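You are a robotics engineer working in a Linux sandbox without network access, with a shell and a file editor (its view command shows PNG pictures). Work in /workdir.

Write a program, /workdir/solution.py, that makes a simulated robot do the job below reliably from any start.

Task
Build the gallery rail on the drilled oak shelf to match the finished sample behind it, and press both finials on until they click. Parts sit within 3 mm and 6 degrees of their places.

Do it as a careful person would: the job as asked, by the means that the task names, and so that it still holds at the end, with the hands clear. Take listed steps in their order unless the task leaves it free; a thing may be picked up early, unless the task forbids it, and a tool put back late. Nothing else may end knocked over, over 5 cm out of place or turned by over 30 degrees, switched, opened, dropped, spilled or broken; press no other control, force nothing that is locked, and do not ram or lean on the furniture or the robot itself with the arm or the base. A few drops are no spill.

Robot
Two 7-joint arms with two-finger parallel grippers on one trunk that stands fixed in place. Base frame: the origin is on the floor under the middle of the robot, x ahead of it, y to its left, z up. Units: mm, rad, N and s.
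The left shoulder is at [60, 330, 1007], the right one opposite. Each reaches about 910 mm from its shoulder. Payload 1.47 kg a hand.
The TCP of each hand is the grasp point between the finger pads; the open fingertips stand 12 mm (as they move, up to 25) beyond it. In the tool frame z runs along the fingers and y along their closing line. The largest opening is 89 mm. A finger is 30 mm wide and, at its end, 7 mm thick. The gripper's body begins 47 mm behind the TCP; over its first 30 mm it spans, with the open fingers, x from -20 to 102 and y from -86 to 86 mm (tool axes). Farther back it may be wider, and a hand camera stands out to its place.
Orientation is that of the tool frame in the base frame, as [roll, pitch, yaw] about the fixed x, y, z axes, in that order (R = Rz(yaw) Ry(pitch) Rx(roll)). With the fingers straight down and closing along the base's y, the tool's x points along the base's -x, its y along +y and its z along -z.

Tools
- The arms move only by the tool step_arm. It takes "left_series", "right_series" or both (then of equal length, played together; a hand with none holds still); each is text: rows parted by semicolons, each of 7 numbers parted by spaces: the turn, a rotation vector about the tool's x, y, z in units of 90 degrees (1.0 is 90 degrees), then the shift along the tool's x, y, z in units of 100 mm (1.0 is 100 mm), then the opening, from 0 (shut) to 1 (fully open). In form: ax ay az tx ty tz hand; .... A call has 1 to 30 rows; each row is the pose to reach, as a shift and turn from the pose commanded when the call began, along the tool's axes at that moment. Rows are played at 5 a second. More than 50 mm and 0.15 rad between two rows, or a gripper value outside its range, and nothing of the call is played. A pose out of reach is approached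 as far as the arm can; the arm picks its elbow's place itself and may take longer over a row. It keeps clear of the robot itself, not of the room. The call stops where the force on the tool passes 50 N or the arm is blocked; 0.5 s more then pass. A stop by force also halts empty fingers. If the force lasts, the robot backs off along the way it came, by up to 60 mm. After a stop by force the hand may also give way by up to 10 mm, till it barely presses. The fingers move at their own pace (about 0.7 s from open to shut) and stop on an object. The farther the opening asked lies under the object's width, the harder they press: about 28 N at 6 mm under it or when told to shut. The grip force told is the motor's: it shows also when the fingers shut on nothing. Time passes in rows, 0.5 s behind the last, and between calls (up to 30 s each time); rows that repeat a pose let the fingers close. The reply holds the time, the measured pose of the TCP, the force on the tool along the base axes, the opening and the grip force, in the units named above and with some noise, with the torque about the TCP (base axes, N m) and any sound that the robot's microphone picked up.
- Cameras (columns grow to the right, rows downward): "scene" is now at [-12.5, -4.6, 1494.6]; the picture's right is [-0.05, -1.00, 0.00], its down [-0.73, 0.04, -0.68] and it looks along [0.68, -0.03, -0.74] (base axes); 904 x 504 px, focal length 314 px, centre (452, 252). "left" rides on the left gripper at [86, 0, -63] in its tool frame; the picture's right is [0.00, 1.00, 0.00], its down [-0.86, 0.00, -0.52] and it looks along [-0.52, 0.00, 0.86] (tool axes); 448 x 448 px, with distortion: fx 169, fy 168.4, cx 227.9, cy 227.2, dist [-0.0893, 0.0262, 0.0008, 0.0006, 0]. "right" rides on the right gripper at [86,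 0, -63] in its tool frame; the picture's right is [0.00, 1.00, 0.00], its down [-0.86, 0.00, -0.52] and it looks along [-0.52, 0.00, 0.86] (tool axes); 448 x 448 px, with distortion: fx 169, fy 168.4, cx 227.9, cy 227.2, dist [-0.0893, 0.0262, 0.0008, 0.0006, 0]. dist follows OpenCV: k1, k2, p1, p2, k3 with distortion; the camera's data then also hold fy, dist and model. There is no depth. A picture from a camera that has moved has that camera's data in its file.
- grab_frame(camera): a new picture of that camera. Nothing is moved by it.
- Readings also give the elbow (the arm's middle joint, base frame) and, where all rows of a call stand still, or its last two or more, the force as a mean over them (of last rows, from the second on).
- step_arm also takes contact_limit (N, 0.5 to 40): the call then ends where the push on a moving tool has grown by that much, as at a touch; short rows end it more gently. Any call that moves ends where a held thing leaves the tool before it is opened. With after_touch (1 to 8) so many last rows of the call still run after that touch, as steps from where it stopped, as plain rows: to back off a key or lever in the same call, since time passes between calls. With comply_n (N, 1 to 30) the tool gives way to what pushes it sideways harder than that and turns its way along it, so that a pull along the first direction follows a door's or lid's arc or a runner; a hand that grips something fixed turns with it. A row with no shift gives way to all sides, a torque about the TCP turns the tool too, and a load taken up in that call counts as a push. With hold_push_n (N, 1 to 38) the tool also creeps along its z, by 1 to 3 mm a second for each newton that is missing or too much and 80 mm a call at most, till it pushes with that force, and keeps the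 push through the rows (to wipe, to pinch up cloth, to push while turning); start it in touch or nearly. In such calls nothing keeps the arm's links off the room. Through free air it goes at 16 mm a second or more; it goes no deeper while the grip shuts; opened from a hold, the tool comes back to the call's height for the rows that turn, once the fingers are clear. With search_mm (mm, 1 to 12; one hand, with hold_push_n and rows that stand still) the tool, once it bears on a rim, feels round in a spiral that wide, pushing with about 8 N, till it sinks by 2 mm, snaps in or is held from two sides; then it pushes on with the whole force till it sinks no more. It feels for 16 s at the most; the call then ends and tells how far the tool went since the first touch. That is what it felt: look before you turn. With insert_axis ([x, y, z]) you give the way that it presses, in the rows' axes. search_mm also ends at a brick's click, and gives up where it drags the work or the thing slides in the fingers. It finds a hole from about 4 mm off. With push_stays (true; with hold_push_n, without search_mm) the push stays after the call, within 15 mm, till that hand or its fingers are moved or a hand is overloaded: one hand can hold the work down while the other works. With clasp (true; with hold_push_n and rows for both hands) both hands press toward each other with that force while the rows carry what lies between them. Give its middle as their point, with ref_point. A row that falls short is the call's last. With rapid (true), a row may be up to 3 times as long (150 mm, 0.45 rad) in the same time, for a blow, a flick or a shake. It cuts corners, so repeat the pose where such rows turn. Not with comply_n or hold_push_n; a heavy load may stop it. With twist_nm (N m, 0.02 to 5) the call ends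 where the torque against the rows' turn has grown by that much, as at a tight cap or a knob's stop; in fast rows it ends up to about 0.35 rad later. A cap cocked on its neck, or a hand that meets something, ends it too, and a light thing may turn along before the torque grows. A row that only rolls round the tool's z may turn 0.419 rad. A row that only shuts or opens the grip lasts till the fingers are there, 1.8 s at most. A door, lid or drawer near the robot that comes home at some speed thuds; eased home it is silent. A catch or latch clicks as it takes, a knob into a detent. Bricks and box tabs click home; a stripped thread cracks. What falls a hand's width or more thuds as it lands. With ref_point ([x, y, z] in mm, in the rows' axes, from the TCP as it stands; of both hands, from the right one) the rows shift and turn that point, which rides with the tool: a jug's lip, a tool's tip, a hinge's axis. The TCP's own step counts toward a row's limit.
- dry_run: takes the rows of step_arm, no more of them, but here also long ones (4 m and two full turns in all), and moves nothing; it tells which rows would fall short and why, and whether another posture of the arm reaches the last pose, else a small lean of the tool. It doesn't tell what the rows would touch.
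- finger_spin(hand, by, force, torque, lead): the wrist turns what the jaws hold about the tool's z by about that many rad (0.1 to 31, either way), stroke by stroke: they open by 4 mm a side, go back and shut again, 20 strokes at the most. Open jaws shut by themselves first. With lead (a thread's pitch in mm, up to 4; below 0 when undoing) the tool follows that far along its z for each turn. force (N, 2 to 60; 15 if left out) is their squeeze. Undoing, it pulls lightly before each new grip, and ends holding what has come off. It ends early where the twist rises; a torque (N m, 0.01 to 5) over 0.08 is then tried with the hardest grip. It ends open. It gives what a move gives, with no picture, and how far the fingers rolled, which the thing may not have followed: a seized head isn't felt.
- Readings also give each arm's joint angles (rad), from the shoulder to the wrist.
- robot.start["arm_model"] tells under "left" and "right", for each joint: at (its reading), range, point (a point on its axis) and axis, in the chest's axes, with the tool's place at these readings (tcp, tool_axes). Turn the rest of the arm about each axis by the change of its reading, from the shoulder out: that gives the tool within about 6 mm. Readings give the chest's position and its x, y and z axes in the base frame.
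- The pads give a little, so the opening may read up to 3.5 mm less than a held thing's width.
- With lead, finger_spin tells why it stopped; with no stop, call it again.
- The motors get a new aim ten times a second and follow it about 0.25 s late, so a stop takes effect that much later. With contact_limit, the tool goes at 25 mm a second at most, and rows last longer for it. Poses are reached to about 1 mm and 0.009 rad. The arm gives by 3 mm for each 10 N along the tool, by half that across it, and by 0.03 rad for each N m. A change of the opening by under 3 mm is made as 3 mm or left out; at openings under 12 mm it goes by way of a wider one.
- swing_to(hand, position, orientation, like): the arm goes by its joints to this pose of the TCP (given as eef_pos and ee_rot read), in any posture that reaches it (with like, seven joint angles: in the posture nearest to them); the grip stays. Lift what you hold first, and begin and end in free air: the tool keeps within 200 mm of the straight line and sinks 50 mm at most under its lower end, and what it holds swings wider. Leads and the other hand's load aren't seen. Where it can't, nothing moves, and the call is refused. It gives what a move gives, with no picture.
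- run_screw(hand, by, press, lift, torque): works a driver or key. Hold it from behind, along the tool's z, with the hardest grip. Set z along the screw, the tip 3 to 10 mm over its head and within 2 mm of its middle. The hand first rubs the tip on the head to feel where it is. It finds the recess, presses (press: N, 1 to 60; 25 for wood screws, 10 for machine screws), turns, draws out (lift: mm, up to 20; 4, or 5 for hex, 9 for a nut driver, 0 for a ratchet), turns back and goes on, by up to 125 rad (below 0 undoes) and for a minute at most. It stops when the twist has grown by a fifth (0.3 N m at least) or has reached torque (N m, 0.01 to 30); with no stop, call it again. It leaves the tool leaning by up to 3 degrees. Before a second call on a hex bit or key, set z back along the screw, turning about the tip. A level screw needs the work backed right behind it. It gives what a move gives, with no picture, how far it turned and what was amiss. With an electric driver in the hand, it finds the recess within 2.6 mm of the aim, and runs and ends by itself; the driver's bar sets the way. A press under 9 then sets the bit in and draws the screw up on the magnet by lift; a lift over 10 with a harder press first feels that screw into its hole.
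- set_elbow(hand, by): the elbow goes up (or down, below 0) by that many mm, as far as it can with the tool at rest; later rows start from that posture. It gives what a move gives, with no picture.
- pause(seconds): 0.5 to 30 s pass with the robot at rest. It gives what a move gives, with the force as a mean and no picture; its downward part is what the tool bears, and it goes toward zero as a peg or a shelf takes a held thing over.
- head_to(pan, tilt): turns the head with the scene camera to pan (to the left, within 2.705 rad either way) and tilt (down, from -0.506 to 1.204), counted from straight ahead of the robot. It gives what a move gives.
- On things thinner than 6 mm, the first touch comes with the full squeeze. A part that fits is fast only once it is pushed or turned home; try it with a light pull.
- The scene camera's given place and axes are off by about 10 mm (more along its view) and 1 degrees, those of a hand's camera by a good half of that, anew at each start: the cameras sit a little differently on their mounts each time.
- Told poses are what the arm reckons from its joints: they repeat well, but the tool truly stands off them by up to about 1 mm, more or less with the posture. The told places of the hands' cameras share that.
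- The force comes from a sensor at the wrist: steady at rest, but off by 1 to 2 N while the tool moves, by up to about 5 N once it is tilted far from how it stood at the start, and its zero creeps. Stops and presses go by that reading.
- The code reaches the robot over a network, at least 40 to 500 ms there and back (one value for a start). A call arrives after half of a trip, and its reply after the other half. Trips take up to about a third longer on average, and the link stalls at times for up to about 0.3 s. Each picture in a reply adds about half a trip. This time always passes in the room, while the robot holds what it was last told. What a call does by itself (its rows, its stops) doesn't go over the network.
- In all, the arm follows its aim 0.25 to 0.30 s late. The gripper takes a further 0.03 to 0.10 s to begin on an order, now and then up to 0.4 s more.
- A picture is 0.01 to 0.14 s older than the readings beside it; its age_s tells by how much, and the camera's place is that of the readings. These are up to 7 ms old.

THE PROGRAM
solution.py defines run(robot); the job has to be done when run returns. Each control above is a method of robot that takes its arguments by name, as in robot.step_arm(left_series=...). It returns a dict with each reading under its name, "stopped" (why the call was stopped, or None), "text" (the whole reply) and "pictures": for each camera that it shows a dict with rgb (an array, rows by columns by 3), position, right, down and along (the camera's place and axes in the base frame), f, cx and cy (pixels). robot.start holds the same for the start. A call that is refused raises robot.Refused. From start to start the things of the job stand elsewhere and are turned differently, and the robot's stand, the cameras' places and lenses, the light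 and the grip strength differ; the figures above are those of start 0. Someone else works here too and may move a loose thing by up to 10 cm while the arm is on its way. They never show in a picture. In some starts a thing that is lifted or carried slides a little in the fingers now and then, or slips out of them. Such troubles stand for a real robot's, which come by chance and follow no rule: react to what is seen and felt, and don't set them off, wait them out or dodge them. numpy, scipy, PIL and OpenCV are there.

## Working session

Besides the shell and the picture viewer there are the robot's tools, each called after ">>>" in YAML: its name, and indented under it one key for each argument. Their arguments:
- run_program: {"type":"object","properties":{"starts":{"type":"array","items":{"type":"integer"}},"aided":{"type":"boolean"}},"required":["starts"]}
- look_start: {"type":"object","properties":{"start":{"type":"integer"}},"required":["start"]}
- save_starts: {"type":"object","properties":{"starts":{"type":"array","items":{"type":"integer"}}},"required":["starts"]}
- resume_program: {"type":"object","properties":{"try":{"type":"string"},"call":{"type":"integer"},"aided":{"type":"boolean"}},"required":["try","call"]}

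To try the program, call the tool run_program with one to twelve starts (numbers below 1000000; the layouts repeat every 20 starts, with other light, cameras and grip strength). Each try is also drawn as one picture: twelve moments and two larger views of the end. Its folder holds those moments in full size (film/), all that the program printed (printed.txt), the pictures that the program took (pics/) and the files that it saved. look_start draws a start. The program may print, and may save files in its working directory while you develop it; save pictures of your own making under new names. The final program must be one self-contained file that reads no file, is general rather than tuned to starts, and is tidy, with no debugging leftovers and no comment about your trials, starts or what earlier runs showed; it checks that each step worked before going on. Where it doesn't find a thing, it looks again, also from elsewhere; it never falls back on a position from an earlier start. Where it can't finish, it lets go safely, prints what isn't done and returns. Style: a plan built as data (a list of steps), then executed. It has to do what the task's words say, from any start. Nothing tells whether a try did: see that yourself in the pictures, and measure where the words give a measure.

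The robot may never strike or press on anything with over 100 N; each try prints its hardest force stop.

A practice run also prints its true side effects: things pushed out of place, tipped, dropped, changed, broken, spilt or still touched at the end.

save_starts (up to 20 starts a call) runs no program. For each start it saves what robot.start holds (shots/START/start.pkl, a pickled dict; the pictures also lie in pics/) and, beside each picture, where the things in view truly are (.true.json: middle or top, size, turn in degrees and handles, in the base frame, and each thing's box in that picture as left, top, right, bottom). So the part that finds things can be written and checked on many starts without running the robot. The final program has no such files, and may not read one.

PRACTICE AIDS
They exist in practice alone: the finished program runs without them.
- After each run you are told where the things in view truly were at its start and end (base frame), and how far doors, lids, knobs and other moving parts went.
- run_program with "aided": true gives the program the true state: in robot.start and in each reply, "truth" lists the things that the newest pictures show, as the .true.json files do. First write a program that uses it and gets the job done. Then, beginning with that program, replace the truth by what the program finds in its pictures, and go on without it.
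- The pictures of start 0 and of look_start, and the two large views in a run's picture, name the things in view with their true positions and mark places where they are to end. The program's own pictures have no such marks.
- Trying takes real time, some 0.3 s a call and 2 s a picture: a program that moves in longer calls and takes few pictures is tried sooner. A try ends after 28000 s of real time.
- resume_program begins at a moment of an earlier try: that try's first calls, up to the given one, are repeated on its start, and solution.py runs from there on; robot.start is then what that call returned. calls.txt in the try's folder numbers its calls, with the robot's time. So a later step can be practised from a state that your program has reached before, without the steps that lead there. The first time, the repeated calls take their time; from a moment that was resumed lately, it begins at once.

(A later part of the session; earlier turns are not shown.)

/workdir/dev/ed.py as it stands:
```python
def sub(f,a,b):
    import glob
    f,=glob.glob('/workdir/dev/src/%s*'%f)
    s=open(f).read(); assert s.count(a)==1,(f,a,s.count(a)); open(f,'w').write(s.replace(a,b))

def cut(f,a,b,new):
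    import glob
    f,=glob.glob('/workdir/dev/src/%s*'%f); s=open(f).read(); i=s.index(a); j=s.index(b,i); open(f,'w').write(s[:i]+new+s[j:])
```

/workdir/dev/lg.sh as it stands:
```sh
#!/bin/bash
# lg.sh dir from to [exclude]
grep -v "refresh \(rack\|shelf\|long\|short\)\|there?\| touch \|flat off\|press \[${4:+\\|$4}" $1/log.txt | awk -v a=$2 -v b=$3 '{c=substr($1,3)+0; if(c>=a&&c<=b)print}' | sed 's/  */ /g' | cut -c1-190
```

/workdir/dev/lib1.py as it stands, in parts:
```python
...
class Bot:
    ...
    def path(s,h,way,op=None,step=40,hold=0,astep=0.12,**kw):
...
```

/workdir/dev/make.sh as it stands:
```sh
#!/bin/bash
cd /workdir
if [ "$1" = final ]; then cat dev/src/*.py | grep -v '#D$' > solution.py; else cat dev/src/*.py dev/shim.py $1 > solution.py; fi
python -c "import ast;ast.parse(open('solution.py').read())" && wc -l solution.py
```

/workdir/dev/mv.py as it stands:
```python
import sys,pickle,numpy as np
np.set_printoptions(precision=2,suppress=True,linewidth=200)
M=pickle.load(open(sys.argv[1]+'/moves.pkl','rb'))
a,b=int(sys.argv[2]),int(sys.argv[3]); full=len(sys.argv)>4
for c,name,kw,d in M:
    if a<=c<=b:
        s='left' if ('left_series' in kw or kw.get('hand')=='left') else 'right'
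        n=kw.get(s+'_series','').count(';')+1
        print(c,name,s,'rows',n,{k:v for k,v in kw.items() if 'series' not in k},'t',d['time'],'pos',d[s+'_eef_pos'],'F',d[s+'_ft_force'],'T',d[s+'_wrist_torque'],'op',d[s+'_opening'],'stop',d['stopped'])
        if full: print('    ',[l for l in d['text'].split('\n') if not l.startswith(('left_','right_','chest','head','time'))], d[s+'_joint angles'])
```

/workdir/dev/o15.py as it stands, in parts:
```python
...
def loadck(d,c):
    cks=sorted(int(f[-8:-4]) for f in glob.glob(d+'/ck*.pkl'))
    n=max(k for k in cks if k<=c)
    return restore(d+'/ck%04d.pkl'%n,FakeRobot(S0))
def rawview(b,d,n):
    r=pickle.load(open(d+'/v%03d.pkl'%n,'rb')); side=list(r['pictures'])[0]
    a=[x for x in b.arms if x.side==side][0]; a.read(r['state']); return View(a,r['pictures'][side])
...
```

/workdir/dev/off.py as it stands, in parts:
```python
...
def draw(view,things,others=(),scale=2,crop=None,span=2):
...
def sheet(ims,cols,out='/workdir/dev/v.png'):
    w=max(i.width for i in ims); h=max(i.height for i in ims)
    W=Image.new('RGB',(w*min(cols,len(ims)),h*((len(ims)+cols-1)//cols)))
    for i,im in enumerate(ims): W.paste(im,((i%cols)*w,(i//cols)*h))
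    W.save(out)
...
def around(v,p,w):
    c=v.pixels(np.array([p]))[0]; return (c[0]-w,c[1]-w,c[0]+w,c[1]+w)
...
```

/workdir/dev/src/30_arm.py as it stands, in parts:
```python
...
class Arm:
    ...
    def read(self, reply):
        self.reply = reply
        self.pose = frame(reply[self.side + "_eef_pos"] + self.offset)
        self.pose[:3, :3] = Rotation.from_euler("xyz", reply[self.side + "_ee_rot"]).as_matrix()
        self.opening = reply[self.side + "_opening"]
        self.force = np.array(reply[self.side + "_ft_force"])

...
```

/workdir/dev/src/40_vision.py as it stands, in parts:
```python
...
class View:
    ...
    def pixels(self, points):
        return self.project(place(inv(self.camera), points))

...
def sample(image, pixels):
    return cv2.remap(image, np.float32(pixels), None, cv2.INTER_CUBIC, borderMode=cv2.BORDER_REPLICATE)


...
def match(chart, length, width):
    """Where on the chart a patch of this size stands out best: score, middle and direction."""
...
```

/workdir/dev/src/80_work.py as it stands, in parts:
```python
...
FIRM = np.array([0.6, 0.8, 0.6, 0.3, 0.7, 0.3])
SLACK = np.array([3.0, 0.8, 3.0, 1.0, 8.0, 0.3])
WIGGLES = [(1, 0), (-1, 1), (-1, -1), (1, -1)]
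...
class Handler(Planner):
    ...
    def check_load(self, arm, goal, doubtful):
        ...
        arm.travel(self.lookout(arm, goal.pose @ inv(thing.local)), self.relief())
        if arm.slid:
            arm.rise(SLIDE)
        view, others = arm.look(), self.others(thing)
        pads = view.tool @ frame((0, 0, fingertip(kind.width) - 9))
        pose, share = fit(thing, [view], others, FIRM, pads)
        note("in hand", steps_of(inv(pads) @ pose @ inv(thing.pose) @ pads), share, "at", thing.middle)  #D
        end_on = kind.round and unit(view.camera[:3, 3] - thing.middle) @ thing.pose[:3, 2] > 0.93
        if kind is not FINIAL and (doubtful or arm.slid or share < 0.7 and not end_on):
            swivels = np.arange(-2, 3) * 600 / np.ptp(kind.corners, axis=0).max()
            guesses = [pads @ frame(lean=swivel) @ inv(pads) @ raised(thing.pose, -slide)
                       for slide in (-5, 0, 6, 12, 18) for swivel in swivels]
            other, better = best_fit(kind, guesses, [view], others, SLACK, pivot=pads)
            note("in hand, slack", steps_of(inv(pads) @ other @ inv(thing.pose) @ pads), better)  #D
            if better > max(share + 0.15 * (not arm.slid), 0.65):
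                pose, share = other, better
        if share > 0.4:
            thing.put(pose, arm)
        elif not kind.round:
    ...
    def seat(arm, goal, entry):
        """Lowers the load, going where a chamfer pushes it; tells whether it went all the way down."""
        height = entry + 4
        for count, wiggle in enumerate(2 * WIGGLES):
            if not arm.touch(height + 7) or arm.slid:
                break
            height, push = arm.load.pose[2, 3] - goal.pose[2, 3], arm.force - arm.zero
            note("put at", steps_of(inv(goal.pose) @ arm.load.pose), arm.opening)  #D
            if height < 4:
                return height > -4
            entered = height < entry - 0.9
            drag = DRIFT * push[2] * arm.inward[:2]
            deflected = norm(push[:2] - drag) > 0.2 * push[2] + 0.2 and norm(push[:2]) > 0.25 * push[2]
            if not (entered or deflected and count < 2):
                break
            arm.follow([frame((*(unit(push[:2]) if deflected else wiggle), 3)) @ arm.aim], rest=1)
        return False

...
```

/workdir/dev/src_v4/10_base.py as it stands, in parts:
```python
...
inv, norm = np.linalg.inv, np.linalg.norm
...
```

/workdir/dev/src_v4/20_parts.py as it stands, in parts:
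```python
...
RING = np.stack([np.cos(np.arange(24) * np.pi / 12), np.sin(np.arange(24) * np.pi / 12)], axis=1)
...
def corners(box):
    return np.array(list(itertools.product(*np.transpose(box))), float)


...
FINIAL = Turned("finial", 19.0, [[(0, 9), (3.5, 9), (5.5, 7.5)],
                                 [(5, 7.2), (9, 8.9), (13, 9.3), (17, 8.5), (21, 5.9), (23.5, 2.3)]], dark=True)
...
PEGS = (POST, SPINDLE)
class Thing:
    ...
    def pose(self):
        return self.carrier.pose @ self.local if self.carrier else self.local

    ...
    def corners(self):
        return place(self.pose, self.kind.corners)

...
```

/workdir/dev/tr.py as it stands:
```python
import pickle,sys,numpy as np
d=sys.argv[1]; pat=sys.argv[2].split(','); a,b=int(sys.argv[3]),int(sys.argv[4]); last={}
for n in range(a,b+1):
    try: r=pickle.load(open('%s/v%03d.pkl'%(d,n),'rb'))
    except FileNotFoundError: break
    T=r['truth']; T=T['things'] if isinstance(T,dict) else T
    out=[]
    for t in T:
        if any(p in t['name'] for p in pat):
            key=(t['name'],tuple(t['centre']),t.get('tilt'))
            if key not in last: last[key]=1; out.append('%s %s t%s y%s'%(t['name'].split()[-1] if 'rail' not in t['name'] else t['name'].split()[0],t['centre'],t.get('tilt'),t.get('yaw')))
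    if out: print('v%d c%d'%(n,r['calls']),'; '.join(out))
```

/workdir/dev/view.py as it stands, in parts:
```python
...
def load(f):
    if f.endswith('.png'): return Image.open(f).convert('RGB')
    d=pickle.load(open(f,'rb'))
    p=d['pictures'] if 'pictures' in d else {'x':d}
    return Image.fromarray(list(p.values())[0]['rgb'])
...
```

```bash
cd /workdir; python dev/tr.py runs/032_start172 spindle 27 200 | cut -c1-250 | tail -42
```

```text
v27 c66 spindle [676.0, 321.0, 781.0] t0 y-90.0; spindle [676.0, 285.0, 781.0] t0 y-90.0; spindle [676.0, 249.0, 781.0] t0 y-90.0; spindle [676.0, 213.0, 781.0] t0 y-90.0; spindle [724.0, 321.0, 781.0] t0 y-90.0; spindle [724.0, 285.0, 781.0] t0 y-90
v28 c74 spindle [768.0, -287.0, 785.0] t1 y-110.0
v29 c76 spindle [804.0, -239.0, 823.0] t1 y-110.0
v30 c90 spindle [805.0, -240.0, 784.0] t0 y-109.0
v32 c101 spindle [756.0, -289.0, 784.0] t0 y-170.0
v33 c103 spindle [744.0, -241.0, 823.0] t1 y-170.0
v34 c115 spindle [745.0, -240.0, 784.0] t0 y-169.0
v40 c159 spindle [634.0, -180.0, 784.0] t1 y-70.0
v41 c161 spindle [683.0, -169.0, 823.0] t1 y-70.0
v42 c176 spindle [683.0, -168.0, 784.0] t0 y-70.0
v44 c186 spindle [634.0, -96.0, 785.0] t0 y-120.0
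v45 c188 spindle [682.0, -96.0, 822.0] t0 y-120.0
v46 c230 spindle [683.0, -96.0, 784.0] t0 y-120.0
v48 c245 spindle [661.0, 166.0, 748.0] t90 y89.0
v61 c286 spindle [683.0, 80.0, 769.0] t90 y-1.0
v74 c326 spindle [575.0, 243.0, 747.0] t90 y91.0
v78 c340 spindle [635.0, -25.0, 786.0] t1 y-169.0
v79 c342 spindle [683.0, -25.0, 823.0] t1 y-169.0
v80 c354 spindle [683.0, -24.0, 784.0] t0 y-169.0
v82 c364 spindle [635.0, 24.0, 785.0] t0 y-170.0
v83 c366 spindle [683.0, 48.0, 823.0] t0 y-170.0
v84 c382 spindle [683.0, 48.0, 784.0] t0 y-170.0
v86 c393 spindle [625.0, 119.0, 786.0] t179 y-25.0
v87 c395 spindle [804.0, 123.0, 833.0] t177 y-24.0
v88 c414 spindle [805.0, 120.0, 784.0] t180 y-24.0
v92 c433 spindle [661.0, 177.0, 748.0] t90 y-91.0
v109 c501 spindle [668.0, 170.0, 747.0] t90 y-87.0
v122 c541 spindle [595.0, 276.0, 747.0] t90 y30.0
v126 c555 spindle [636.0, 117.0, 787.0] t2 y-44.0
v127 c557 spindle [745.0, 119.0, 823.0] t0 y-44.0
v128 c586 spindle [637.0, 119.0, 786.0] t1 y-45.0
v129 c588 spindle [744.0, 130.0, 826.0] t25 y-42.0
v130 c600 spindle [740.0, 111.0, 769.0] t90 y0.0
```

```bash
cd /workdir; awk '{c=substr($1,3)+0; if(c>=545&&c<=604)print}' runs/032_start172/log.txt | sed 's/  */ /g' | cut -c1-200; python dev/mv.py runs/032_start172 557 600 | cut -c1-170
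```

```text
[c545 v125 t1022] fit 0.92 [ -1. -0. 0. 746.96]
[c545 v125 t1022] laid 1.00 [595.9 274.89 747.73] [-1. -0. 0.] False
[c545 v125 t1022] ===== stand a spindle 1.41 left [595.9 274.89 747.73] [119.99 -22. -0. ] grip [-23.35 0. 41.73] 29.00 -> [744.59 118.53 784.25] [-89.83 68.13 0. ]
[c547 v126 t1026] refresh spindle [-0.64 0.76 -0.62 -0.01 -0.01 -0.33] 0.93
[c552 v126 t1035] gripped 12.70 [-0.2 0.4 0.6] [-0.19 0.5 -0.58 0.12 0.09 -0.22]
[c555 v127 t1041] in hand [ 0.61 0.47 0.84 -0.04 1.47 -0.06] 0.68 at [636.24 118.34 787.27]
[c555 v127 t1041] in hand, slack [-5.93 0.04 8.45 -0.44 -0.89 -0.09] 0.76
[c557 v128 t1045] refresh shelf [ 0.89 0.93 0.24 0.14 -0.17 -0.07] 0.99
[c561 v128 t1053] touch -9.70 [-0.9 0.2 3.4] [-0.31, 0.13, -0.05]
[c561 v128 t1053] flat off by 0.53
[c564 v128 t1056] put [0. 0.] from [-0.13 -0.32 13.83 0.09 -0.17 0. ]
[c566 v128 t1060] touch -4.80 [-1.4 0.5 3.1] [-0.32, 0.13, -0.05]
[c566 v128 t1060] put at [-0.41 0.48 9.1 0.09 -0.34 -0.01] 12.40
[c569 v128 t1064] touch -0.10 [-1.4 0.2 3.4] [-0.32, 0.1, -0.04]
[c569 v128 t1064] put at [-0.31 1.35 10. 0.12 -0.34 0.11] 12.40
[c572 v128 t1067] put [2. 0.] from [ 0.13 2.1 14.3 0.12 -0.11 -0. ]
[c574 v128 t1070] touch -4.40 [-1.5 0.3 3.5] [-0.31, 0.09, 0.01]
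[c574 v128 t1070] put at [-0.01 2.15 10. 0.12 -0.34 0.11] 12.40
[c577 v128 t1074] put [-1. 1.73] from [-1.87 -1.25 14.2 0.12 -0.11 0.11]
[c579 v128 t1077] touch -4.30 [-1.1 0.2 3.4] [-0.31, 0.09, -0.01]
[c579 v128 t1077] put at [-1.71 -0.9 10. 0.12 -0.34 -0. ] 12.40
[c581 v128 t1079] put [-1. -1.73] from [ 1.73 -0.95 13.8 0.12 -0.11 0.11]
[c583 v128 t1082] touch -4.10 [-1.1 0.5 3.7] [-0.33, 0.09, -0.01]
[c583 v128 t1082] put at [ 1.59 -0.8 9.8 0.12 -0.34 -0. ] 12.40
[c586 v129 t1087] in hand [ 0.11 0.01 0.09 -0.04 0.22 -0.08] 0.69 at [636.92 118.76 786.18]
[c586 v129 t1087] in hand, slack [-0.58 -0.73 6.25 0.55 25.22 0.12] 0.88
[c588 v130 t1091] refresh shelf [-0.22 -0.01 0.05 0.1 -0. -0.16] 0.98
[c592 v130 t1100] touch -14.00 [-1.3 0. 2.8] [-0.17, 0.14, 0.02]
[c592 v130 t1100] flat off by -4.07
[c592 v130 t1100] in hand, pinned [ 0.31 -0.04 -0. 0.54 -0.35 0.03] 0.79
[c594 v130 t1102] put [0. 0.] from [ 0.03 0.11 14.12 0.11 -0.31 0.04]
[c596 v130 t1107] touch -12.20 [-1.3 0.6 2.9] [-0.18, 0.14, 0.0]
[c596 v130 t1107] put at [ 0.45 0.21 1.94 0.11 -0.37 0.04] 12.40
[c600 v131 t1112] there? spindle [745.26 119.4 761.25] [2.]
[c600 v131 t1112] ===== lay a short rail 0.02 right [ 744.96 -435.58 747.3 ] [-9.53 15.05 0.04] grip [ 3.51 0. 30.12] 36.00 -> [ 744.75 -240.61 814.22] [-0.06 15.13 0. ]
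[c604 v132 t1120] refresh short rail [-1.09 -0.33 -0.95 -0. -0.01 -0.04] 0.94
558 step_arm left rows 3 {} t 1046.8 pos [744.5, 143.6, 842.5] F [0.8, 0.9, -1.5] T [-0.32, 0.07, -0.03] op 12.4 stop None
559 step_arm left rows 3 {} t 1048.2 pos [745.8, 136.6, 823.2] F [0.7, 1.0, -1.3] T [-0.29, 0.08, -0.02] op 12.4 stop None
560 step_arm left rows 24 {'contact_limit': 2} t 1051.3 pos [745.5, 136.0, 813.5] F [1.0, 0.6, -0.6] T [-0.27, 0.07, -0.03] op 12.4 stop stopped in row 12 (left hand): th
561 step_arm left rows 3 {} t 1052.7 pos [745.5, 136.1, 813.5] F [-0.1, 1.1, 1.9] T [-0.31, 0.13, -0.05] op 12.4 stop None
562 step_arm left rows 1 {} t 1053.7 pos [745.6, 136.7, 817.5] F [0.5, 0.8, -1.0] T [-0.24, 0.05, 0.01] op 12.4 stop None
563 step_arm left rows 1 {} t 1054.6 pos [744.8, 144.0, 817.8] F [0.6, 0.7, -1.3] T [-0.28, 0.05, 0.01] op 12.4 stop None
564 step_arm left rows 2 {} t 1055.8 pos [745.0, 144.6, 817.4] F [0.9, 1.0, -1.3] T [-0.28, 0.07, -0.04] op 12.4 stop None
565 step_arm left rows 22 {'contact_limit': 2} t 1058.1 pos [745.6, 144.8, 812.4] F [0.4, 1.0, -0.9] T [-0.26, 0.08, -0.02] op 12.4 stop stopped in row 8 (left hand): the
566 step_arm left rows 3 {} t 1059.5 pos [745.8, 145.0, 812.6] F [-0.6, 1.4, 1.6] T [-0.32, 0.13, -0.05] op 12.4 stop None
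567 step_arm left rows 2 {} t 1060.6 pos [746.5, 144.9, 813.6] F [0.8, 0.6, -1.2] T [-0.26, 0.07, -0.04] op 12.4 stop None
568 step_arm left rows 16 {'contact_limit': 2} t 1062.2 pos [746.5, 144.7, 813.6] F [0.7, 0.5, -0.7] T [-0.29, 0.04, 0.0] op 12.4 stop stopped in row 4 (left hand): the f
569 step_arm left rows 3 {} t 1063.5 pos [746.6, 144.9, 813.5] F [-0.6, 1.1, 1.9] T [-0.32, 0.1, -0.04] op 12.4 stop None
570 step_arm left rows 1 {} t 1064.5 pos [746.6, 144.8, 817.5] F [0.6, 0.8, -1.4] T [-0.29, 0.06, -0.01] op 12.4 stop None
571 step_arm left rows 1 {} t 1065.5 pos [747.7, 143.9, 817.6] F [0.7, 1.2, -1.4] T [-0.32, 0.07, -0.01] op 12.4 stop None
572 step_arm left rows 2 {} t 1066.7 pos [747.4, 144.3, 817.9] F [0.5, 0.9, -1.3] T [-0.29, 0.05, -0.01] op 12.4 stop None
573 step_arm left rows 21 {'contact_limit': 2} t 1068.9 pos [747.3, 144.5, 813.6] F [0.6, 0.6, -0.6] T [-0.28, 0.06, -0.02] op 12.4 stop stopped in row 7 (left hand): the
574 step_arm left rows 3 {} t 1070.2 pos [747.4, 144.6, 813.5] F [-0.7, 1.2, 2.0] T [-0.31, 0.09, 0.01] op 12.4 stop None
575 step_arm left rows 1 {} t 1071.2 pos [747.5, 144.8, 817.4] F [0.4, 0.9, -1.4] T [-0.31, 0.04, 0.01] op 12.4 stop None
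576 step_arm left rows 1 {} t 1072.2 pos [744.6, 145.2, 817.6] F [0.5, 0.9, -1.3] T [-0.28, 0.05, 0.01] op 12.4 stop None
577 step_arm left rows 2 {} t 1073.5 pos [744.0, 146.3, 817.8] F [0.9, 0.8, -1.6] T [-0.31, 0.08, -0.04] op 12.4 stop None
578 step_arm left rows 21 {'contact_limit': 2} t 1075.5 pos [744.3, 146.2, 813.6] F [0.6, 0.5, -0.8] T [-0.27, 0.04, 0.01] op 12.4 stop stopped in row 6 (left hand): the 
579 step_arm left rows 3 {} t 1076.9 pos [744.4, 146.3, 813.5] F [-0.3, 1.1, 1.9] T [-0.31, 0.09, -0.01] op 12.4 stop None
580 step_arm left rows 1 {} t 1077.9 pos [744.5, 146.6, 817.8] F [0.7, 0.8, -1.1] T [-0.26, 0.07, -0.02] op 12.4 stop None
581 step_arm left rows 1 {} t 1078.8 pos [744.3, 142.7, 817.4] F [0.7, 0.8, -1.7] T [-0.33, 0.06, -0.02] op 12.4 stop None
582 step_arm left rows 22 {'contact_limit': 2} t 1080.8 pos [744.4, 142.9, 813.4] F [0.7, 1.0, -0.5] T [-0.28, 0.04, 0.02] op 12.4 stop stopped in row 6 (left hand): the 
583 step_arm left rows 3 {} t 1082.2 pos [744.5, 143.0, 813.3] F [-0.3, 1.4, 2.2] T [-0.33, 0.09, -0.01] op 12.4 stop None
584 step_arm left rows 1 {} t 1083.2 pos [744.4, 142.0, 817.7] F [0.2, 0.7, -1.5] T [-0.32, 0.03, 0.05] op 12.4 stop None
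585 step_arm left rows 13 {} t 1086.7 pos [637.0, 143.6, 805.6] F [0.5, 0.8, -1.3] T [-0.29, 0.06, 0.01] op 12.4 stop None
587 step_arm left rows 13 {} t 1091.4 pos [744.8, 144.3, 854.7] F [0.8, 0.6, -1.1] T [-0.21, 0.11, -0.02] op 12.4 stop None
589 step_arm left rows 3 {} t 1093.3 pos [744.7, 144.1, 854.5] F [0.8, 0.4, -1.0] T [-0.17, 0.11, -0.02] op 12.4 stop None
590 step_arm left rows 3 {} t 1094.7 pos [744.7, 136.0, 834.3] F [0.8, 0.5, -1.2] T [-0.22, 0.1, -0.01] op 12.4 stop None
591 step_arm left rows 25 {'contact_limit': 2} t 1098.9 pos [745.0, 135.9, 820.3] F [0.6, 0.1, -0.6] T [-0.19, 0.07, 0.01] op 12.4 stop stopped in row 17 (left hand): the
592 step_arm left rows 3 {} t 1100.2 pos [745.1, 135.8, 820.3] F [-0.5, 0.4, 1.8] T [-0.17, 0.14, 0.02] op 12.4 stop None
593 step_arm left rows 1 {} t 1101.2 pos [744.8, 136.0, 824.5] F [0.1, 0.4, -1.3] T [-0.21, 0.04, 0.04] op 12.4 stop None
594 step_arm left rows 1 {} t 1102.2 pos [745.2, 144.1, 824.6] F [0.2, 0.2, -1.2] T [-0.17, 0.05, 0.03] op 12.4 stop None
595 step_arm left rows 22 {'contact_limit': 2} t 1105.9 pos [745.2, 143.7, 812.4] F [0.6, 0.9, -0.6] T [-0.18, 0.05, 0.03] op 12.4 stop stopped in row 15 (left hand): the
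596 step_arm left rows 3 {} t 1107.3 pos [745.3, 143.7, 812.4] F [-0.5, 1.0, 1.9] T [-0.18, 0.14, 0.0] op 12.4 stop None
597 step_arm left rows 4 {} t 1109.1 pos [745.3, 143.8, 810.6] F [0.4, 0.3, -1.1] T [-0.17, 0.07, 0.02] op 28.4 stop None
598 step_arm left rows 2 {} t 1110.2 pos [744.6, 143.8, 855.4] F [0.4, -0.1, -0.9] T [-0.11, 0.07, 0.01] op 28.4 stop None
599 step_arm left rows 4 {} t 1112.2 pos [744.7, 143.8, 855.6] F [0.5, 0.4, -0.9] T [-0.16, 0.08, 0.0] op 88.8 stop None
```

```bash
cd /workdir; cat > dev/o24.py <<'E'
import glob,re,pickle,numpy as np
for f in sorted(glob.glob('/workdir/runs/02[2-9]*/log.txt')+glob.glob('/workdir/runs/03*/log.txt')):
    d=f[:-8]; L=open(f).read().split('\n'); head=None
    for i,l in enumerate(L):
        m=re.match(r'\[c(\d+) v(\d+) t\d+\] (.*)',l)
        if not m: continue
        c,v,t=int(m[1]),int(m[2]),m[3]
        if t.startswith('====='): head=t; n=0; slid=False
        if t.startswith('SLID'): slid=True
        if t.startswith('put ['): n+=1
        if t.startswith('in hand, slack') and head and 'stand' in head:
            p=L[i-1]; s0=float(re.search(r'\]\s+([\d.]+) at',p).group(1)); mid=np.array(p.split('at [')[1].split(']')[0].split(),float)
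            st=np.array(t.split('[')[1].split(']')[0].split(),float); s1=float(t.split()[-1])
            lean=float(re.findall(r'\[([-\d. e]+)\]',head)[-1].split()[1])
            T=pickle.load(open(d+'/v%03d.pkl'%(v-1),'rb'))['truth']
            if T is None: continue
            T=T['things'] if isinstance(T,dict) else T
            tt=min(T,key=lambda x:np.linalg.norm(np.array(x['centre'])-mid))
            acc=s1>max(s0+0.15*(not slid),0.65)
            if acc or min(tt['tilt'],180-tt['tilt'])>3: print(d[-11:],c,head[14:18],'lean %.0f'%lean,'tries',n,'slid'*slid,'%.2f %.2f'%(s0,s1),'ACC' if acc else '',st[[0,2,4]].round(1),'true tilt',tt['tilt'],(np.array(tt['centre'])-mid).round(0))
E
python dev/o24.py
```

```text
023_start48 378 post lean 12 tries 0  0.32 0.93 ACC [-6.3 15.   1.5] true tilt 0 [  0.  -1. -12.]
023_start50 313 spin lean 12 tries 0 slid 0.93 0.99 ACC [ 1.   2.1 -2.7] true tilt 1 [ 0. -0.  4.]
024_start61 337 post lean 12 tries 0  0.26 0.97 ACC [-3.2 12.   0.9] true tilt 1 [  1.   0. -11.]
024_start65 282 spin lean 12 tries 0 slid 0.98 0.99 ACC [ 1.5 -3.8 -1.8] true tilt 2 [0. 0. 4.]
32_start172 393 spin lean 68 tries 0  0.62 0.86 ACC [-5.   7.5 -2.8] true tilt 179 [-1. -0.  1.]
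32_start172 586 spin lean 68 tries 4  0.69 0.88 ACC [-0.6  6.2 25.2] true tilt 1 [ 0.  0. -0.]
032_start65 110 spin lean 41 tries 4  0.36 0.86 ACC [-6.8  8.7 -2.9] true tilt 0 [-0.  2.  0.]
```

```bash
cd /workdir; grep -h "pinned" runs/02[2-9]*/log.txt runs/03*/log.txt | sed 's/  */ /g' | cut -c1-120; grep -B1 -h "pinned" runs/02[2-9]*/log.txt runs/03*/log.txt | grep "flat off" | awk '{printf "%s ", $NF}'; cat dev/stat.py | head -40
```

```text
[c319 v66 t627] in hand, pinned [ 1.65 0.06 -0. 0.26 1.13 -0. ] 0.96
[c103 v34 t199] in hand, pinned [-6.4 -1.47 0. -0.54 2.48 0.01] 0.81
[c154 v46 t283] in hand, pinned [-2.56 -0.53 0. 0.64 1.62 0.01] 0.89
[c458 v108 t887] in hand, pinned [-0.57 0.16 0. 0.36 -1.24 -0.01] 0.94
[c399 v88 t741] in hand, pinned [-2.69 -0.51 -0. 0. -3.15 0. ] 0.66
[c592 v130 t1100] in hand, pinned [ 0.31 -0.04 -0. 0.54 -0.35 0.03] 0.79
[c116 v32 t210] in hand, pinned [-0.24 -0.02 -0. -0.56 0.13 -0. ] 0.74
-5.47 11.52 10.81 -2.43 -9.49 -4.07 -11.19 import sys,glob,re,collections
import numpy as np
rows=collections.defaultdict(list)
for d in sorted(sum((glob.glob('/workdir/runs/'+p) for p in sys.argv[2:]),[])):
    try: L=open(d+'/log.txt').read()
    except OSError: continue
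    for blk in L.split('===== ')[1:]:
        head=re.match(r'[a-z ]+',blk)[0].strip(); blk=blk.split('TROUBLE')[0]
        n=len(re.findall(r'\] put \[',blk))
        if not n: continue
        rows[head].append(n)
        if sys.argv[1] in head and sys.argv[1]!='-':
            r=re.findall(r'refresh shelf \[(.*?)\] (\S+)',blk); last=re.findall(r'put at \[(.*?)\]',blk)
            print(d[-11:],n,re.findall(r'\[(.*?)\]',blk)[4].split()[:2],[(np.array(a.split(),float)[[0,1,5]].tolist(),b) for a,b in r][:2],last[-1].split()[:3] if last else '')
for k,v in rows.items(): print(k,len(v),sorted(collections.Counter(v).items()))
```

```bash
cd /workdir; python - <<'E'
exec(open('dev/ed.py').read())
sub('80','SLACK = np.array([3.0, 0.8, 3.0, 1.0, 8.0, 0.3])','SLACK = np.array([3.0, 0.8, 3.0, 1.0, 2.5, 0.3])')
sub('80','''        if kind is not FINIAL and (doubtful or arm.slid or share < 0.7 and not end_on):
            swivels = np.arange(-2, 3) * 600 / np.ptp(kind.corners, axis=0).max()
''','''        if kind is not FINIAL and (arm.slid or (doubtful or share < 0.7) and not end_on):
            swivels = [0] if kind.round else np.arange(-2, 3) * 600 / np.ptp(kind.corners[:, 0])
''')
E
cat > dev/o25.py <<'E'
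exec(open('/workdir/dev/o15.py').read().split("if __name__")[0])
def cases(pat):
  for d in sorted(glob.glob('/workdir/runs/'+pat)):
    if not os.path.exists(d+'/log.txt'): continue
    for l in open(d+'/log.txt'):
        m=re.match(r'\[c(\d+) v(\d+) t\d+\]\s+there\? (spindle|post) \[(.*?)\] \[([\d.]+) ?\]',l)
        if not m: continue
        c,v=int(m[1]),int(m[2])
        if not os.path.exists(d+'/ck%04d.pkl'%c): continue
        b=loadck(d,c); V=rawview(b,d,v-1); p=np.array(m[4].split(),float)
        me=min(b.things,key=lambda t:norm(t.pose[:3,3]-p))
        yield d,c,b,V,me
if __name__=='__main__':
    ims=[]
    for i,(d,c,b,V,me) in enumerate(cases('032*')):
        if i%4==0 or (c==600 and '172' in d):
            ims.append(draw(V,[],scale=3,crop=around(V,me.middle,40))); ImageDraw.Draw(ims[-1]).text((2,2),'%s %d'%(d[-3:],c))
    sheet(ims,6)
E
cd dev; python o25.py
```

```text
(no output)
```

View /workdir/dev/v.png

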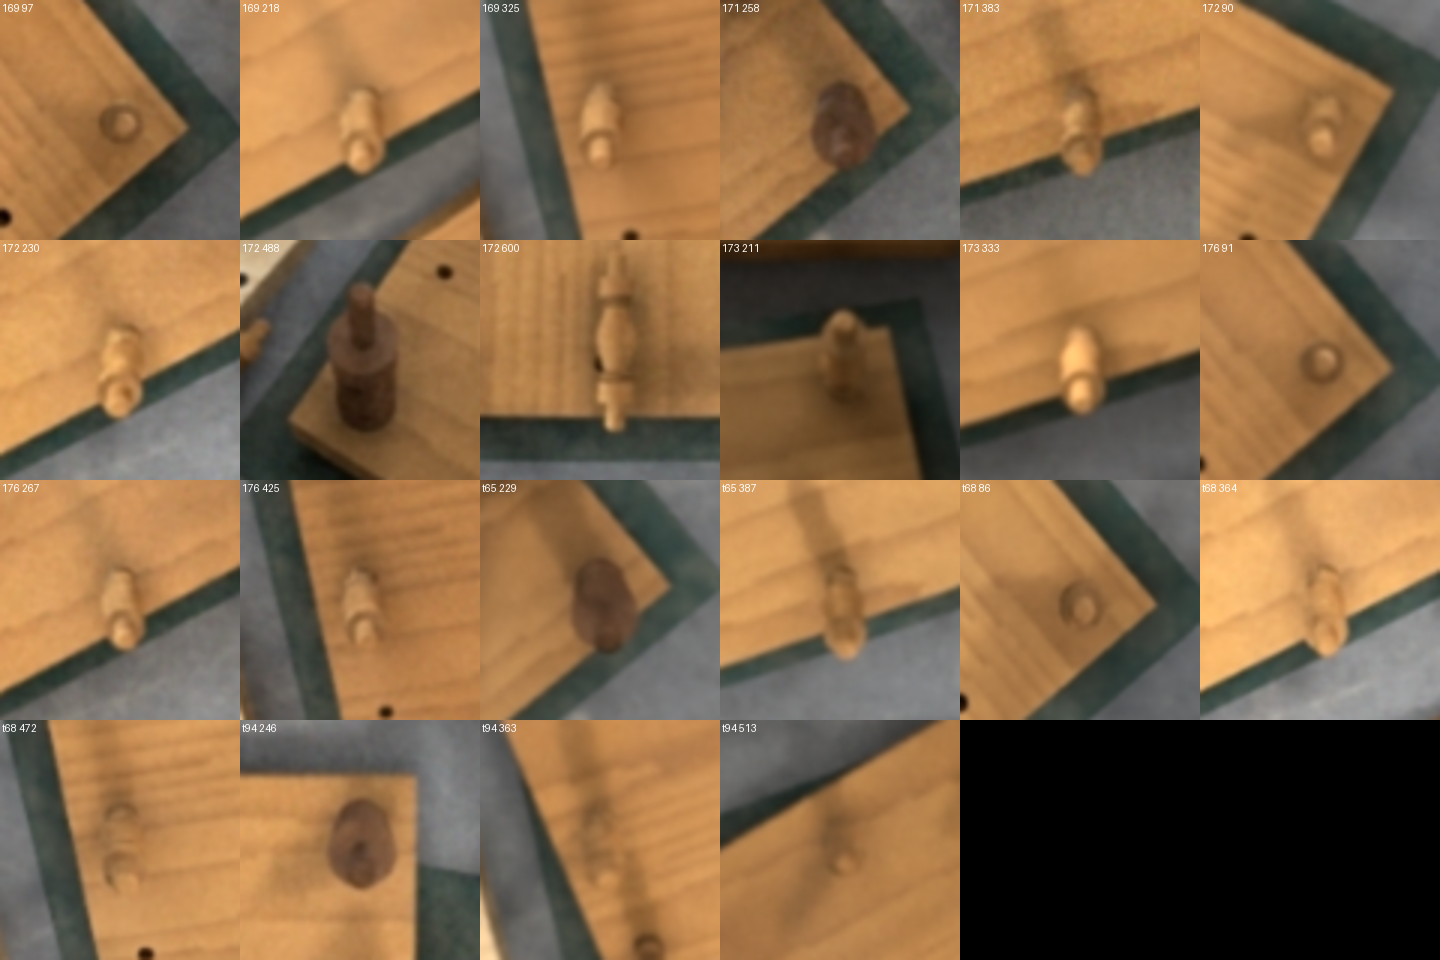

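```bash
cd /workdir/dev; cat > o26.py <<'E'
exec(open('/workdir/dev/o25.py').read().split("if __name__")[0])
rows=[]
for pat in ('023*','024*','032*'):
  for d,c,b,V,me in cases(pat):
    out=[]
    for rad in (1.2,2.0,2.8):
        rings=[me.pose[:3,3]+np.c_[r*RING[::2],np.zeros(12)] for r in (rad,6.8)]
        i,o=sample(V.rgb,V.pixels(np.array(rings)))
        out+=[np.median(i[:,0])/np.sort(o[:,0])[2]/0.62, np.min(i[:,0])/np.sort(o[:,0])[2]/0.62]
    rows.append(out)
    if min(out)<1.15: print(d[-8:],c,me.kind.name,np.round(out,2))
print(len(rows)); print(np.percentile(rows,[0,1,5,50],axis=0))
E
python o26.py; cd ..; python - <<'E'
import glob,re,numpy as np
H=[]
for f in sorted(glob.glob('/workdir/runs/02[34]*/log.txt')+glob.glob('/workdir/runs/032*/log.txt')):
    for blk in open(f).read().split('===== ')[1:]:
        if blk.startswith('stand') and 'TROUBLE' not in blk:
            p=re.findall(r'put at \[(.*?)\]',blk)
            if p: H.append(float(p[-1].split()[2]))
print(len(H),np.percentile(H,[0,1,5,50,95,99,100]).round(2),np.sort(H)[-8:])
E
```

```text
238 [-0.43 -0.37 -0.21  0.    0.26  0.36  1.94] [0.3  0.3  0.3  0.3  0.31 0.39 0.4  1.94]Traceback (most recent call last):
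  File "/workdir/dev/o26.py", line 1, in <module>
    exec(open('/workdir/dev/o25.py').read().split("if __name__")[0])
    ~~~~^^^^^^^^^^^^^^^^^^^^^^^^^^^^^^^^^^^^^^^^^^^^^^^^^^^^^^^^^^^^
  File "<string>", line 1
    exec(open('/workdir/dev/o15.py').read().split("
                                                  ^
SyntaxError: unterminated string literal (detected at line 1)
```

```bash
cd /workdir; python - <<'E'
exec(open('dev/ed.py').read())
sub('80','''        height = entry + 4
        for count''','''        height, play = entry + 4, 1.2 if arm.load.kind in PEGS else 4
        for count''')
sub('80','''            if height < 4:
                return height > -4
''','''            if height < play:
                return height > -play
''')
E
python - <<'E'
import glob,re,numpy as np
for key in ('lay a short','lay the long','set a fin'):
  H=[]
  for f in sorted(glob.glob('/workdir/runs/02[34]*/log.txt')+glob.glob('/workdir/runs/032*/log.txt')):
    for blk in open(f).read().split('===== ')[1:]:
        if blk.startswith(key) and 'TROUBLE' not in blk:
            p=re.findall(r'put at \[(.*?)\]',blk)
            if p: H.append(float(p[-1].split()[2]))
  print(key,len(H),np.percentile(H,[0,5,50,95,100]).round(2),np.sort(H)[-5:])
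E
python dev/stat.py - '032*'; grep -n "TROUBLE" runs/032_start94/log.txt; dev/lg.sh runs/032_start94 1000 1100 | tail -5
```

```text
lay a short 57 [-1.38 -0.86  0.16  0.83  0.93] [0.64 0.83 0.84 0.86 0.93]
lay the long 20 [-1.75 -0.4   0.2   3.44  3.93] [2.1  2.85 3.12 3.41 3.93]
set a fin 47 [-1.06 -0.76  1.36  2.69  3.28] [2.58 2.69 2.69 3.08 3.28]
stand a spindle 65 [(1, 60), (3, 1), (4, 2), (5, 2)]
stand a post 19 [(1, 15), (3, 2), (5, 1), (7, 1)]
lay a short rail 22 [(1, 21), (4, 1)]
lay the long rail 8 [(1, 8)]
set a finial on its post 24 [(1, 22), (3, 2)]
37:[c98 v32 t181] TROUBLE the post slipped out of the fingers
161:[c374 v72 t652] TROUBLE the spindle slipped out of the fingers
232:[c527 v103 t909] TROUBLE the post did not stay where it was left
316:[c677 v134 t1162] TROUBLE the short rail slipped out of the fingers
358:[c801 v160 t1398] TROUBLE the long rail slipped out of the fingers
394:[c895 v176 t1556] TROUBLE the finial slipped out of the fingers
405:[c936 v189 t1623] TROUBLE the fingers did not get hold of the finial
436:[c1023 v207 t1766] TROUBLE a finial did not click
[c1083 v218 t1861] put at [-0.09 0.03 -0.13 -0.01 -0.08 -0.03] 18.00
[c1085 v218 t1864] ===== set a finial on its post 0.80 right [590. 160. 752.58] [80. 35. 0.] grip [-1.06 -6.02 31.16] 35.00 -> [ 861.19 -163.18 833.74] [ 0.59 34.95 0.03]
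[c1087 v219 t1870] refresh finial [ 0.91 0.15 -0.2 -0.01 0. 17.17] 0.93
[c1093 v219 t1878] gripped 18.00 [-0.3 -0.3 -1. ] [-0.27 0.08 -0.33 -0.14 -0.1 -0.1 ]
[c1096 v220 t1885] in hand [ 0.1 0.84 0.04 -0.02 0.17 -0.02] 0.51 at [656.98 17.2 765.67]
```

```bash
cd /workdir; awk '{c=substr($1,3)+0; if(c>=960&&c<=1160)print}' runs/032_start94/log.txt | grep -v "touch\|refresh sh" | sed 's/  */ /g' | cut -c1-170;  python dev/tr.py runs/032_start94 finial 189 230 | cut -c1-200
```

```text
[c960 v198 t1662] refresh rack [-0.06 -0.14 -0.57 -0.03 0.01 -0.06] 0.98
[c960 v198 t1662] refresh finial [ 0.65 0.23 0.01 0. -0. -0.58] 0.86
[c960 v198 t1662] there? finial [795.21 190.62 821.77] [0.36 0.31]
[c966 v201 t1675] fit 0.95 [ -0. 0. 1. 741.35]
[c966 v201 t1675] lead finial 0.64 [ 527.95 -416.1 740.83 177.41 0. ] -> 1.00 [ 528.18 -415.24 753.1 ] [-0. 0. 1.] 
[c966 v201 t1675] FOUND finial [ 528.18 -415.24 753.1 ] None
[c966 v201 t1675] ===== set a finial on its post 2.36 right [ 528.18 -415.24 753.1 ] [-14.51 -0. 0.01] grip [ 0.01 0. 27.1 ] 35.00 -> [ 590. -160. 752.58] [20. -0. 0.]
[c968 v202 t1682] refresh finial [-0.09 -0.29 -0.14 -0. -0. -2.18] 0.99
[c973 v202 t1690] gripped 17.70 [ 0.1 0.3 -0.7] [-0. 0.29 0.1 0.08 0.17 -0.2 ]
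[c976 v203 t1694] in hand [-0.05 0.6 -0.13 -0.02 -0.03 -0.01] 0.88 at [ 590.46 -160.4 765.06]
[c979 v203 t1698] put [0. 0.] from [-0.11 0.08 3.51 0.3 -0.01 0.09]
[c981 v203 t1702] put at [-0.06 0.53 0.61 0.3 -0.01 0.09] 17.70
[c983 v203 t1705] ===== set a finial on its post 0.28 left [ 590. -160. 752.58] [-50. 20. 0.] grip [-4.88 5.82 30.71] 35.00 -> [795.21 190.61 833.52] [-49.5 19.95 0.03]
[c987 v204 t1712] refresh finial [-0.45 1.1 -0.28 0.01 -0.01 0.37] 0.97
[c993 v204 t1721] gripped 18.30 [ 0.3 -0.1 -0.5] [-0.08 0.37 0.02 0.18 0. 0.04]
[c996 v205 t1727] in hand [-0.02 0.07 0.11 0.01 -0.12 0. ] 0.69 at [770.69 250.73 768.88]
[c1004 v206 t1737] put [0. 0.] from [-0.31 -0.1 13.65 0.05 0.06 -0.04]
[c1008 v206 t1744] put at [ 0.48 0.28 1.06 0.03 -0.1 -0. ] 18.30
[c1012 v207 t1748] there? finial [795.51 190.59 821.77] [2.22]
[c1016 v207 t1757] press [ 50. -0. -15.] [ 0.2 -0.13 9. ] [-0.1 0.45 7.66] [ 0.2 0. -0.2] 10.40
[c1017 v207 t1758] press [ 50. -0. -15.] [ 0.25 -0.35 6. ] [ 0.2 -0.85 4.76] [-0.1 0.2 0.1] 10.40
[c1018 v207 t1760] press [ 50. -0. -15.] [0.16 0.07 3. ] [-0. 0.15 1.76] [ 0.1 0.3 -0.1] 10.40
[c1019 v207 t1761] press [ 50. -0. -15.] [ 0.16 -0. -0. ] [ 0.2 0.15 -0.74] [0.2 0.1 0.7] 10.40
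[c1020 v207 t1762] press [ 50. -0. -15.] [ 0.06 -0.08 -3. ] [ 0.5 -0.05 -1.24] [ 0.3 -0.1 3.2] 10.70
[c1021 v207 t1764] press [ 50. -0. -15.] [ 0.6 -0.25 0.26] [ 0.6 -0.25 0.26] [-0.1 -0.1 7.2] 6.10
[c1023 v207 t1766] TROUBLE a finial did not click
[c1047 v216 t1802] refresh rack [-0.01 0.34 -0.41 -0.16 -0.05 0.04] 0.98
[c1047 v216 t1802] refresh finial [-0.74 -0.63 -0.23 -0. 0. 2.57] 0.87
[c1047 v216 t1802] there? finial [795.03 190.7 821.77] [2.05 2.13]
[c1054 v216 t1816] press [ 50. -0. -15.] [1.01 0.65 9. ] [-0.32 -0.26 5.96] [0. 0.4 0.3] 9.30
[c1055 v216 t1817] press [ 50. -0. -15.] [1.18 0.78 6. ] [ 0.08 -0.16 3.06] [0.1 0.2 0.2] 9.30
[c1056 v216 t1818] press [ 50. -0. -15.] [1.14 0.86 3. ] [-0.02 -0.26 1.26] [-0.1 0.4 2.3] 9.30
[c1057 v216 t1820] press [ 50. -0. -15.] [ 0.35 1.14 -0. ] [-0.22 -0.36 0.86] [-0.1 0.2 5.4] 9.30
[c1058 v216 t1821] press [ 50. -0. -15.] [-0.33 1.46 -3. ] [-0.72 -0.06 -0.94] [ 0.5 -0.4 6. ] 10.40
[c1059 v216 t1822] press [ 50. -0. -15.] [-0.77 1.64 -6. ] [-0.22 0.24 -1.24] [ 0.7 -0.4 8.8] 10.40
[c1060 v216 t1823] press [ 50. -0. -15.] [-1.45 1.66 -9. ] [ 0.08 0.24 -1.54] [ 0.8 -0.3 10.3] 10.70
[c1061 v216 t1824] press [ 50. -0. -15.] [ -2.29 1.69 -12. ] [-0.22 0.14 -1.94] [ 0.6 0. 12.7] 11.30
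[c1062 v216 t1826] press [ 50. -0. -15.] [ -2.97 1.76 -15. ] [-0.22 0.04 -2.04] [ 0.4 0. 15.1] 11.60
[c1063 v216 t1827] press [ 50. -0. -15.] [ -3.66 1.89 -18. ] [-0.62 0.14 -2.34] [ 0.8 -0.5 17.3] 11.60
[c1064 v216 t1829] extra {'heard': 'snap'}
[c1064 v216 t1829] press [ 50. -0. -15.] [ -4.14 1.96 -21. ] [-0.12 -0.26 -3.44] [ 0.4 0. 19.2] 11.60
[c1065 v216 t1830] STOP stopped in row 3 (left hand): the held thing left the tool; the commanded pose is now the 
[c1066 v216 t1831] ===== set a finial on its post 3.67 right [ 630.65 -225.7 750.56] [36.24 -7.96 0. ] grip [-19.06 -0. 18.2 ] 35.00 -> [594.14 158.49 755.21] [-20. 60. 0
[c1070 v217 t1840] refresh finial [ 0.76 0.99 -0.17 -0. -0. -1.57] 0.92
[c1075 v217 t1847] gripped 18.00 [ 0. -0.3 0.1] [ 0.02 -0.18 0.15 -0.06 -0.12 -0.22]
[c1078 v218 t1854] in hand [-0.11 0.3 0.03 -0. 0.14 0. ] 0.56 at [594.15 158.59 768.33]
[c1081 v218 t1858] put [0. 0.] from [-1.69 -0.32 3.6 -0.05 0.15 -0.09]
[c1083 v218 t1861] put at [-0.09 0.03 -0.13 -0.01 -0.08 -0.03] 18.00
[c1085 v218 t1864] ===== set a finial on its post 0.80 right [590. 160. 752.58] [80. 35. 0.] grip [-1.06 -6.02 31.16] 35.00 -> [ 861.19 -163.18 833.74] [ 0.59 34.95 0.03]
[c1087 v219 t1870] refresh finial [ 0.91 0.15 -0.2 -0.01 0. 17.17] 0.93
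[c1093 v219 t1878] gripped 18.00 [-0.3 -0.3 -1. ] [-0.27 0.08 -0.33 -0.14 -0.1 -0.1 ]
[c1096 v220 t1885] in hand [ 0.1 0.84 0.04 -0.02 0.17 -0.02] 0.51 at [656.98 17.2 765.67]
[c1103 v222 t1896] put [0. 0.] from [-0.25 -0.32 14.16 0.12 -0.18 -0.12]
[c1107 v222 t1903] put at [-0.2 0.02 1.36 0.18 -0.14 -0.08] 18.00
[c1111 v223 t1908] there? finial [ 861.2 -163.34 821.99] [2.04]
[c1116 v223 t1917] press [-60. -0. 30.] [0.31 0.14 9. ] [ 0.51 -0.07 7.85] [-0.1 0. 0.4] 9.60
[c1117 v223 t1918] press [-60. -0. 30.] [0.06 0.17 6. ] [-0.49 -0.17 4.75] [0.1 0. 0.2] 9.60
[c1118 v223 t1919] press [-60. -0. 30.] [0.31 0.26 3. ] [0.71 0.73 1.95] [-0.2 -0.2 0.2] 9.60
[c1119 v223 t1920] press [-60. -0. 30.] [-0.04 -0.11 0. ] [-0.49 -0.17 0.35] [ 0. -0.1 2.9] 9.90
[c1120 v223 t1922] press [-60. -0. 30.] [-0.59 -0.18 -3. ] [-0.69 -0.07 0.05] [ 0. -0.1 5.1] 9.90
[c1121 v223 t1923] press [-60. -0. 30.] [-1.04 -0.3 -6. ] [ 0.11 0.13 -0.15] [-0.2 0. 7.2] 10.40
[c1122 v223 t1924] press [-60. -0. 30.] [-1.89 -0.53 -9. ] [ 0.11 0.43 -0.75] [0.2 0.1 8.9] 10.40
[c1123 v223 t1925] extra {'heard': 'snap'}
[c1123 v223 t1925] press [-60. -0. 30.] [ -2.73 -0.9 -12. ] [-0.69 -0.37 -1.55] [-0.3 0.1 10.7] 10.40
[c1130 v223 t1939] press [ 80. -0. -10.] [0.09 0.09 9. ] [-0.18 0.11 7.9 ] [-0.1 -0.2 -0.1] 0.00
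[c1131 v223 t1940] press [ 80. -0. -10.] [0.18 0.04 6. ] [0.02 0.21 5. ] [ 0.2 -0.1 0.1] 0.00
[c1132 v223 t1941] press [ 80. -0. -10.] [ 0.17 -0.07 3. ] [0.02 0.31 1.9 ] [ 0. 0. -0.2] 0.00
[c1133 v223 t1943] press [ 80. -0. -10.] [ 0.16 -0.23 0. ] [ 0.12 0.01 -0.9 ] [0.1 0.1 0. ] 0.00
[c1134 v223 t1944] press [ 80. -0. -10.] [ 0.1 -0.23 -3. ] [ 0.62 0.31 -1.2 ] [-0.9 -0.2 3.7] 0.00
[c1135 v223 t1945] press [ 80. -0. -10.] [-1. -0.55 -6. ] [ 0.12 0.01 -1.4 ] [0.5 0.3 6. ] 0.00
[c1136 v223 t1946] press [ 80. -0. -10.] [-1.85 -0.73 -9. ] [ 0.12 -0.09 -1.4 ] [-0.2 0.3 8.1] 0.00
[c1145 v223 t1962] press [10. -0. 0.] [0.89 1.03 9. ] [-0.09 0.43 9.06] [ 0.1 -0.1 0.2] 0.00
[c1146 v223 t1963] press [10. -0. 0.] [0.93 0.81 6. ] [-0.09 0.13 6.16] [-0.1 0.2 0.3] 0.00
[c1147 v223 t1964] press [10. -0. 0.] [0.98 0.75 3. ] [0.21 0.33 3.36] [0.2 0. 0.4] 0.00
[c1148 v223 t1965] press [10. -0. 0.] [0.87 0.59 0. ] [-0.79 -1.07 0.26] [0.1 0. 0.3] 0.00
[c1149 v223 t1966] press [10. -0. 0.] [ 1.27 1.12 -3. ] [ 0.71 -0.27 -0.54] [-0.7 -0.1 2.9] 0.00
[c1150 v223 t1968] press [10. -0. 0.] [ 0.13 1.45 -6. ] [-0.39 -0.17 -0.84] [-0.4 -0.1 6. ] 0.00
[c1151 v223 t1969] press [10. -0. 0.] [-0.46 1.74 -9. ] [-0.09 -0.37 -0.84] [-1.7 -0.1 10.1] 0.00
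v189 c942 finial [631.0, -225.0, 749.0] t88 y124.0; finial [528.0, -415.0, 752.0] t0 y-122.0
v202 c976 finial [590.0, -160.0, 764.0] t0 y-85.0
v203 c987 finial [590.0, -159.0, 752.0] t0 y-85.0
v204 c996 finial [771.0, 251.0, 769.0] t0 y-85.0
v205 c998 finial [795.0, 190.0, 873.0] t0 y-85.0
v206 c1012 finial [796.0, 191.0, 835.0] t0 y-86.0
v216 c1070 finial [796.0, 191.0, 833.0] t0 y-85.0
v217 c1078 finial [595.0, 159.0, 767.0] t20 y54.0
v218 c1087 finial [590.0, 161.0, 752.0] t0 y52.0
v219 c1096 finial [658.0, 17.0, 765.0] t0 y-45.0
v220 c1098 finial [862.0, -162.0, 872.0] t0 y-45.0
v221 c1100 finial [774.0, -181.0, 903.0] t0 y-45.0
v222 c1111 finial [861.0, -163.0, 835.0] t0 y-45.0
```

```bash
cd /workdir; python dev/mv.py runs/032_start94 1019 1023 full | cut -c1-420; grep -h "STOP" runs/02[2-9]*/log.txt runs/03*/log.txt | sed 's/.*STOP//; s/row [0-9]*//; s/(.* hand)//' | sort | uniq -c
```

```text
1019 step_arm left rows 3 {} t 1760.9 pos [788.6, 196.7, 866.9] F [0.6, 0.2, 0.2] T [-0.07, 0.03, -0.04] op 10.4 stop None
     ["left joints allow a turn about the tool's z of: [4.363, -2.269]"] [0.086, 0.918, 0.11, 1.033, 0.056, 0.967, 0.988]
1020 step_arm left rows 3 {} t 1762.0 pos [788.9, 196.5, 866.4] F [0.7, 0.0, 2.7] T [-0.06, -0.02, -0.04] op 10.7 stop None
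     ["left joints allow a turn about the tool's z of: [4.363, -2.269]"] [0.084, 0.923, 0.112, 1.028, 0.058, 0.97, 0.988]
1021 step_arm left rows 3 {} t 1763.8 pos [789.0, 196.3, 867.9] F [0.3, 0.0, 6.7] T [-0.04, -0.05, -0.02] op 6.1 stop None
     ["left joints allow a turn about the tool's z of: [4.363, -2.269]"] [0.084, 0.918, 0.113, 1.035, 0.059, 0.963, 0.986]
1022 step_arm left rows 1 {} t 1764.6 pos [788.5, 196.8, 868.0] F [0.7, 0.0, 5.9] T [-0.08, -0.02, -0.04] op 6.1 stop None
     ["left joints allow a turn about the tool's z of: [4.363, -2.269]"] [0.082, 0.915, 0.113, 1.038, 0.059, 0.963, 0.986]
1023 step_arm left rows 1 {} t 1765.9 pos [786.9, 197.2, 900.5] F [0.6, 0.1, -0.6] T [-0.04, 0.04, -0.05] op 29.9 stop None
     ["left joints allow a turn about the tool's z of: [4.363, -2.269]"] [0.086, 0.897, 0.11, 0.972, 0.061, 1.059, 0.995]
      4  stopped in  : the held thing left the tool; the commanded pose is now th
      8  stopped in  : the held thing left the tool; the commanded pose is now the
      7  stopped in  : the held thing left the tool; the commanded pose is now the 
```

```bash
cd /workdir; cp -r dev/src dev/src_v5; dev/make.sh
```

```text
1935 solution.py
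```

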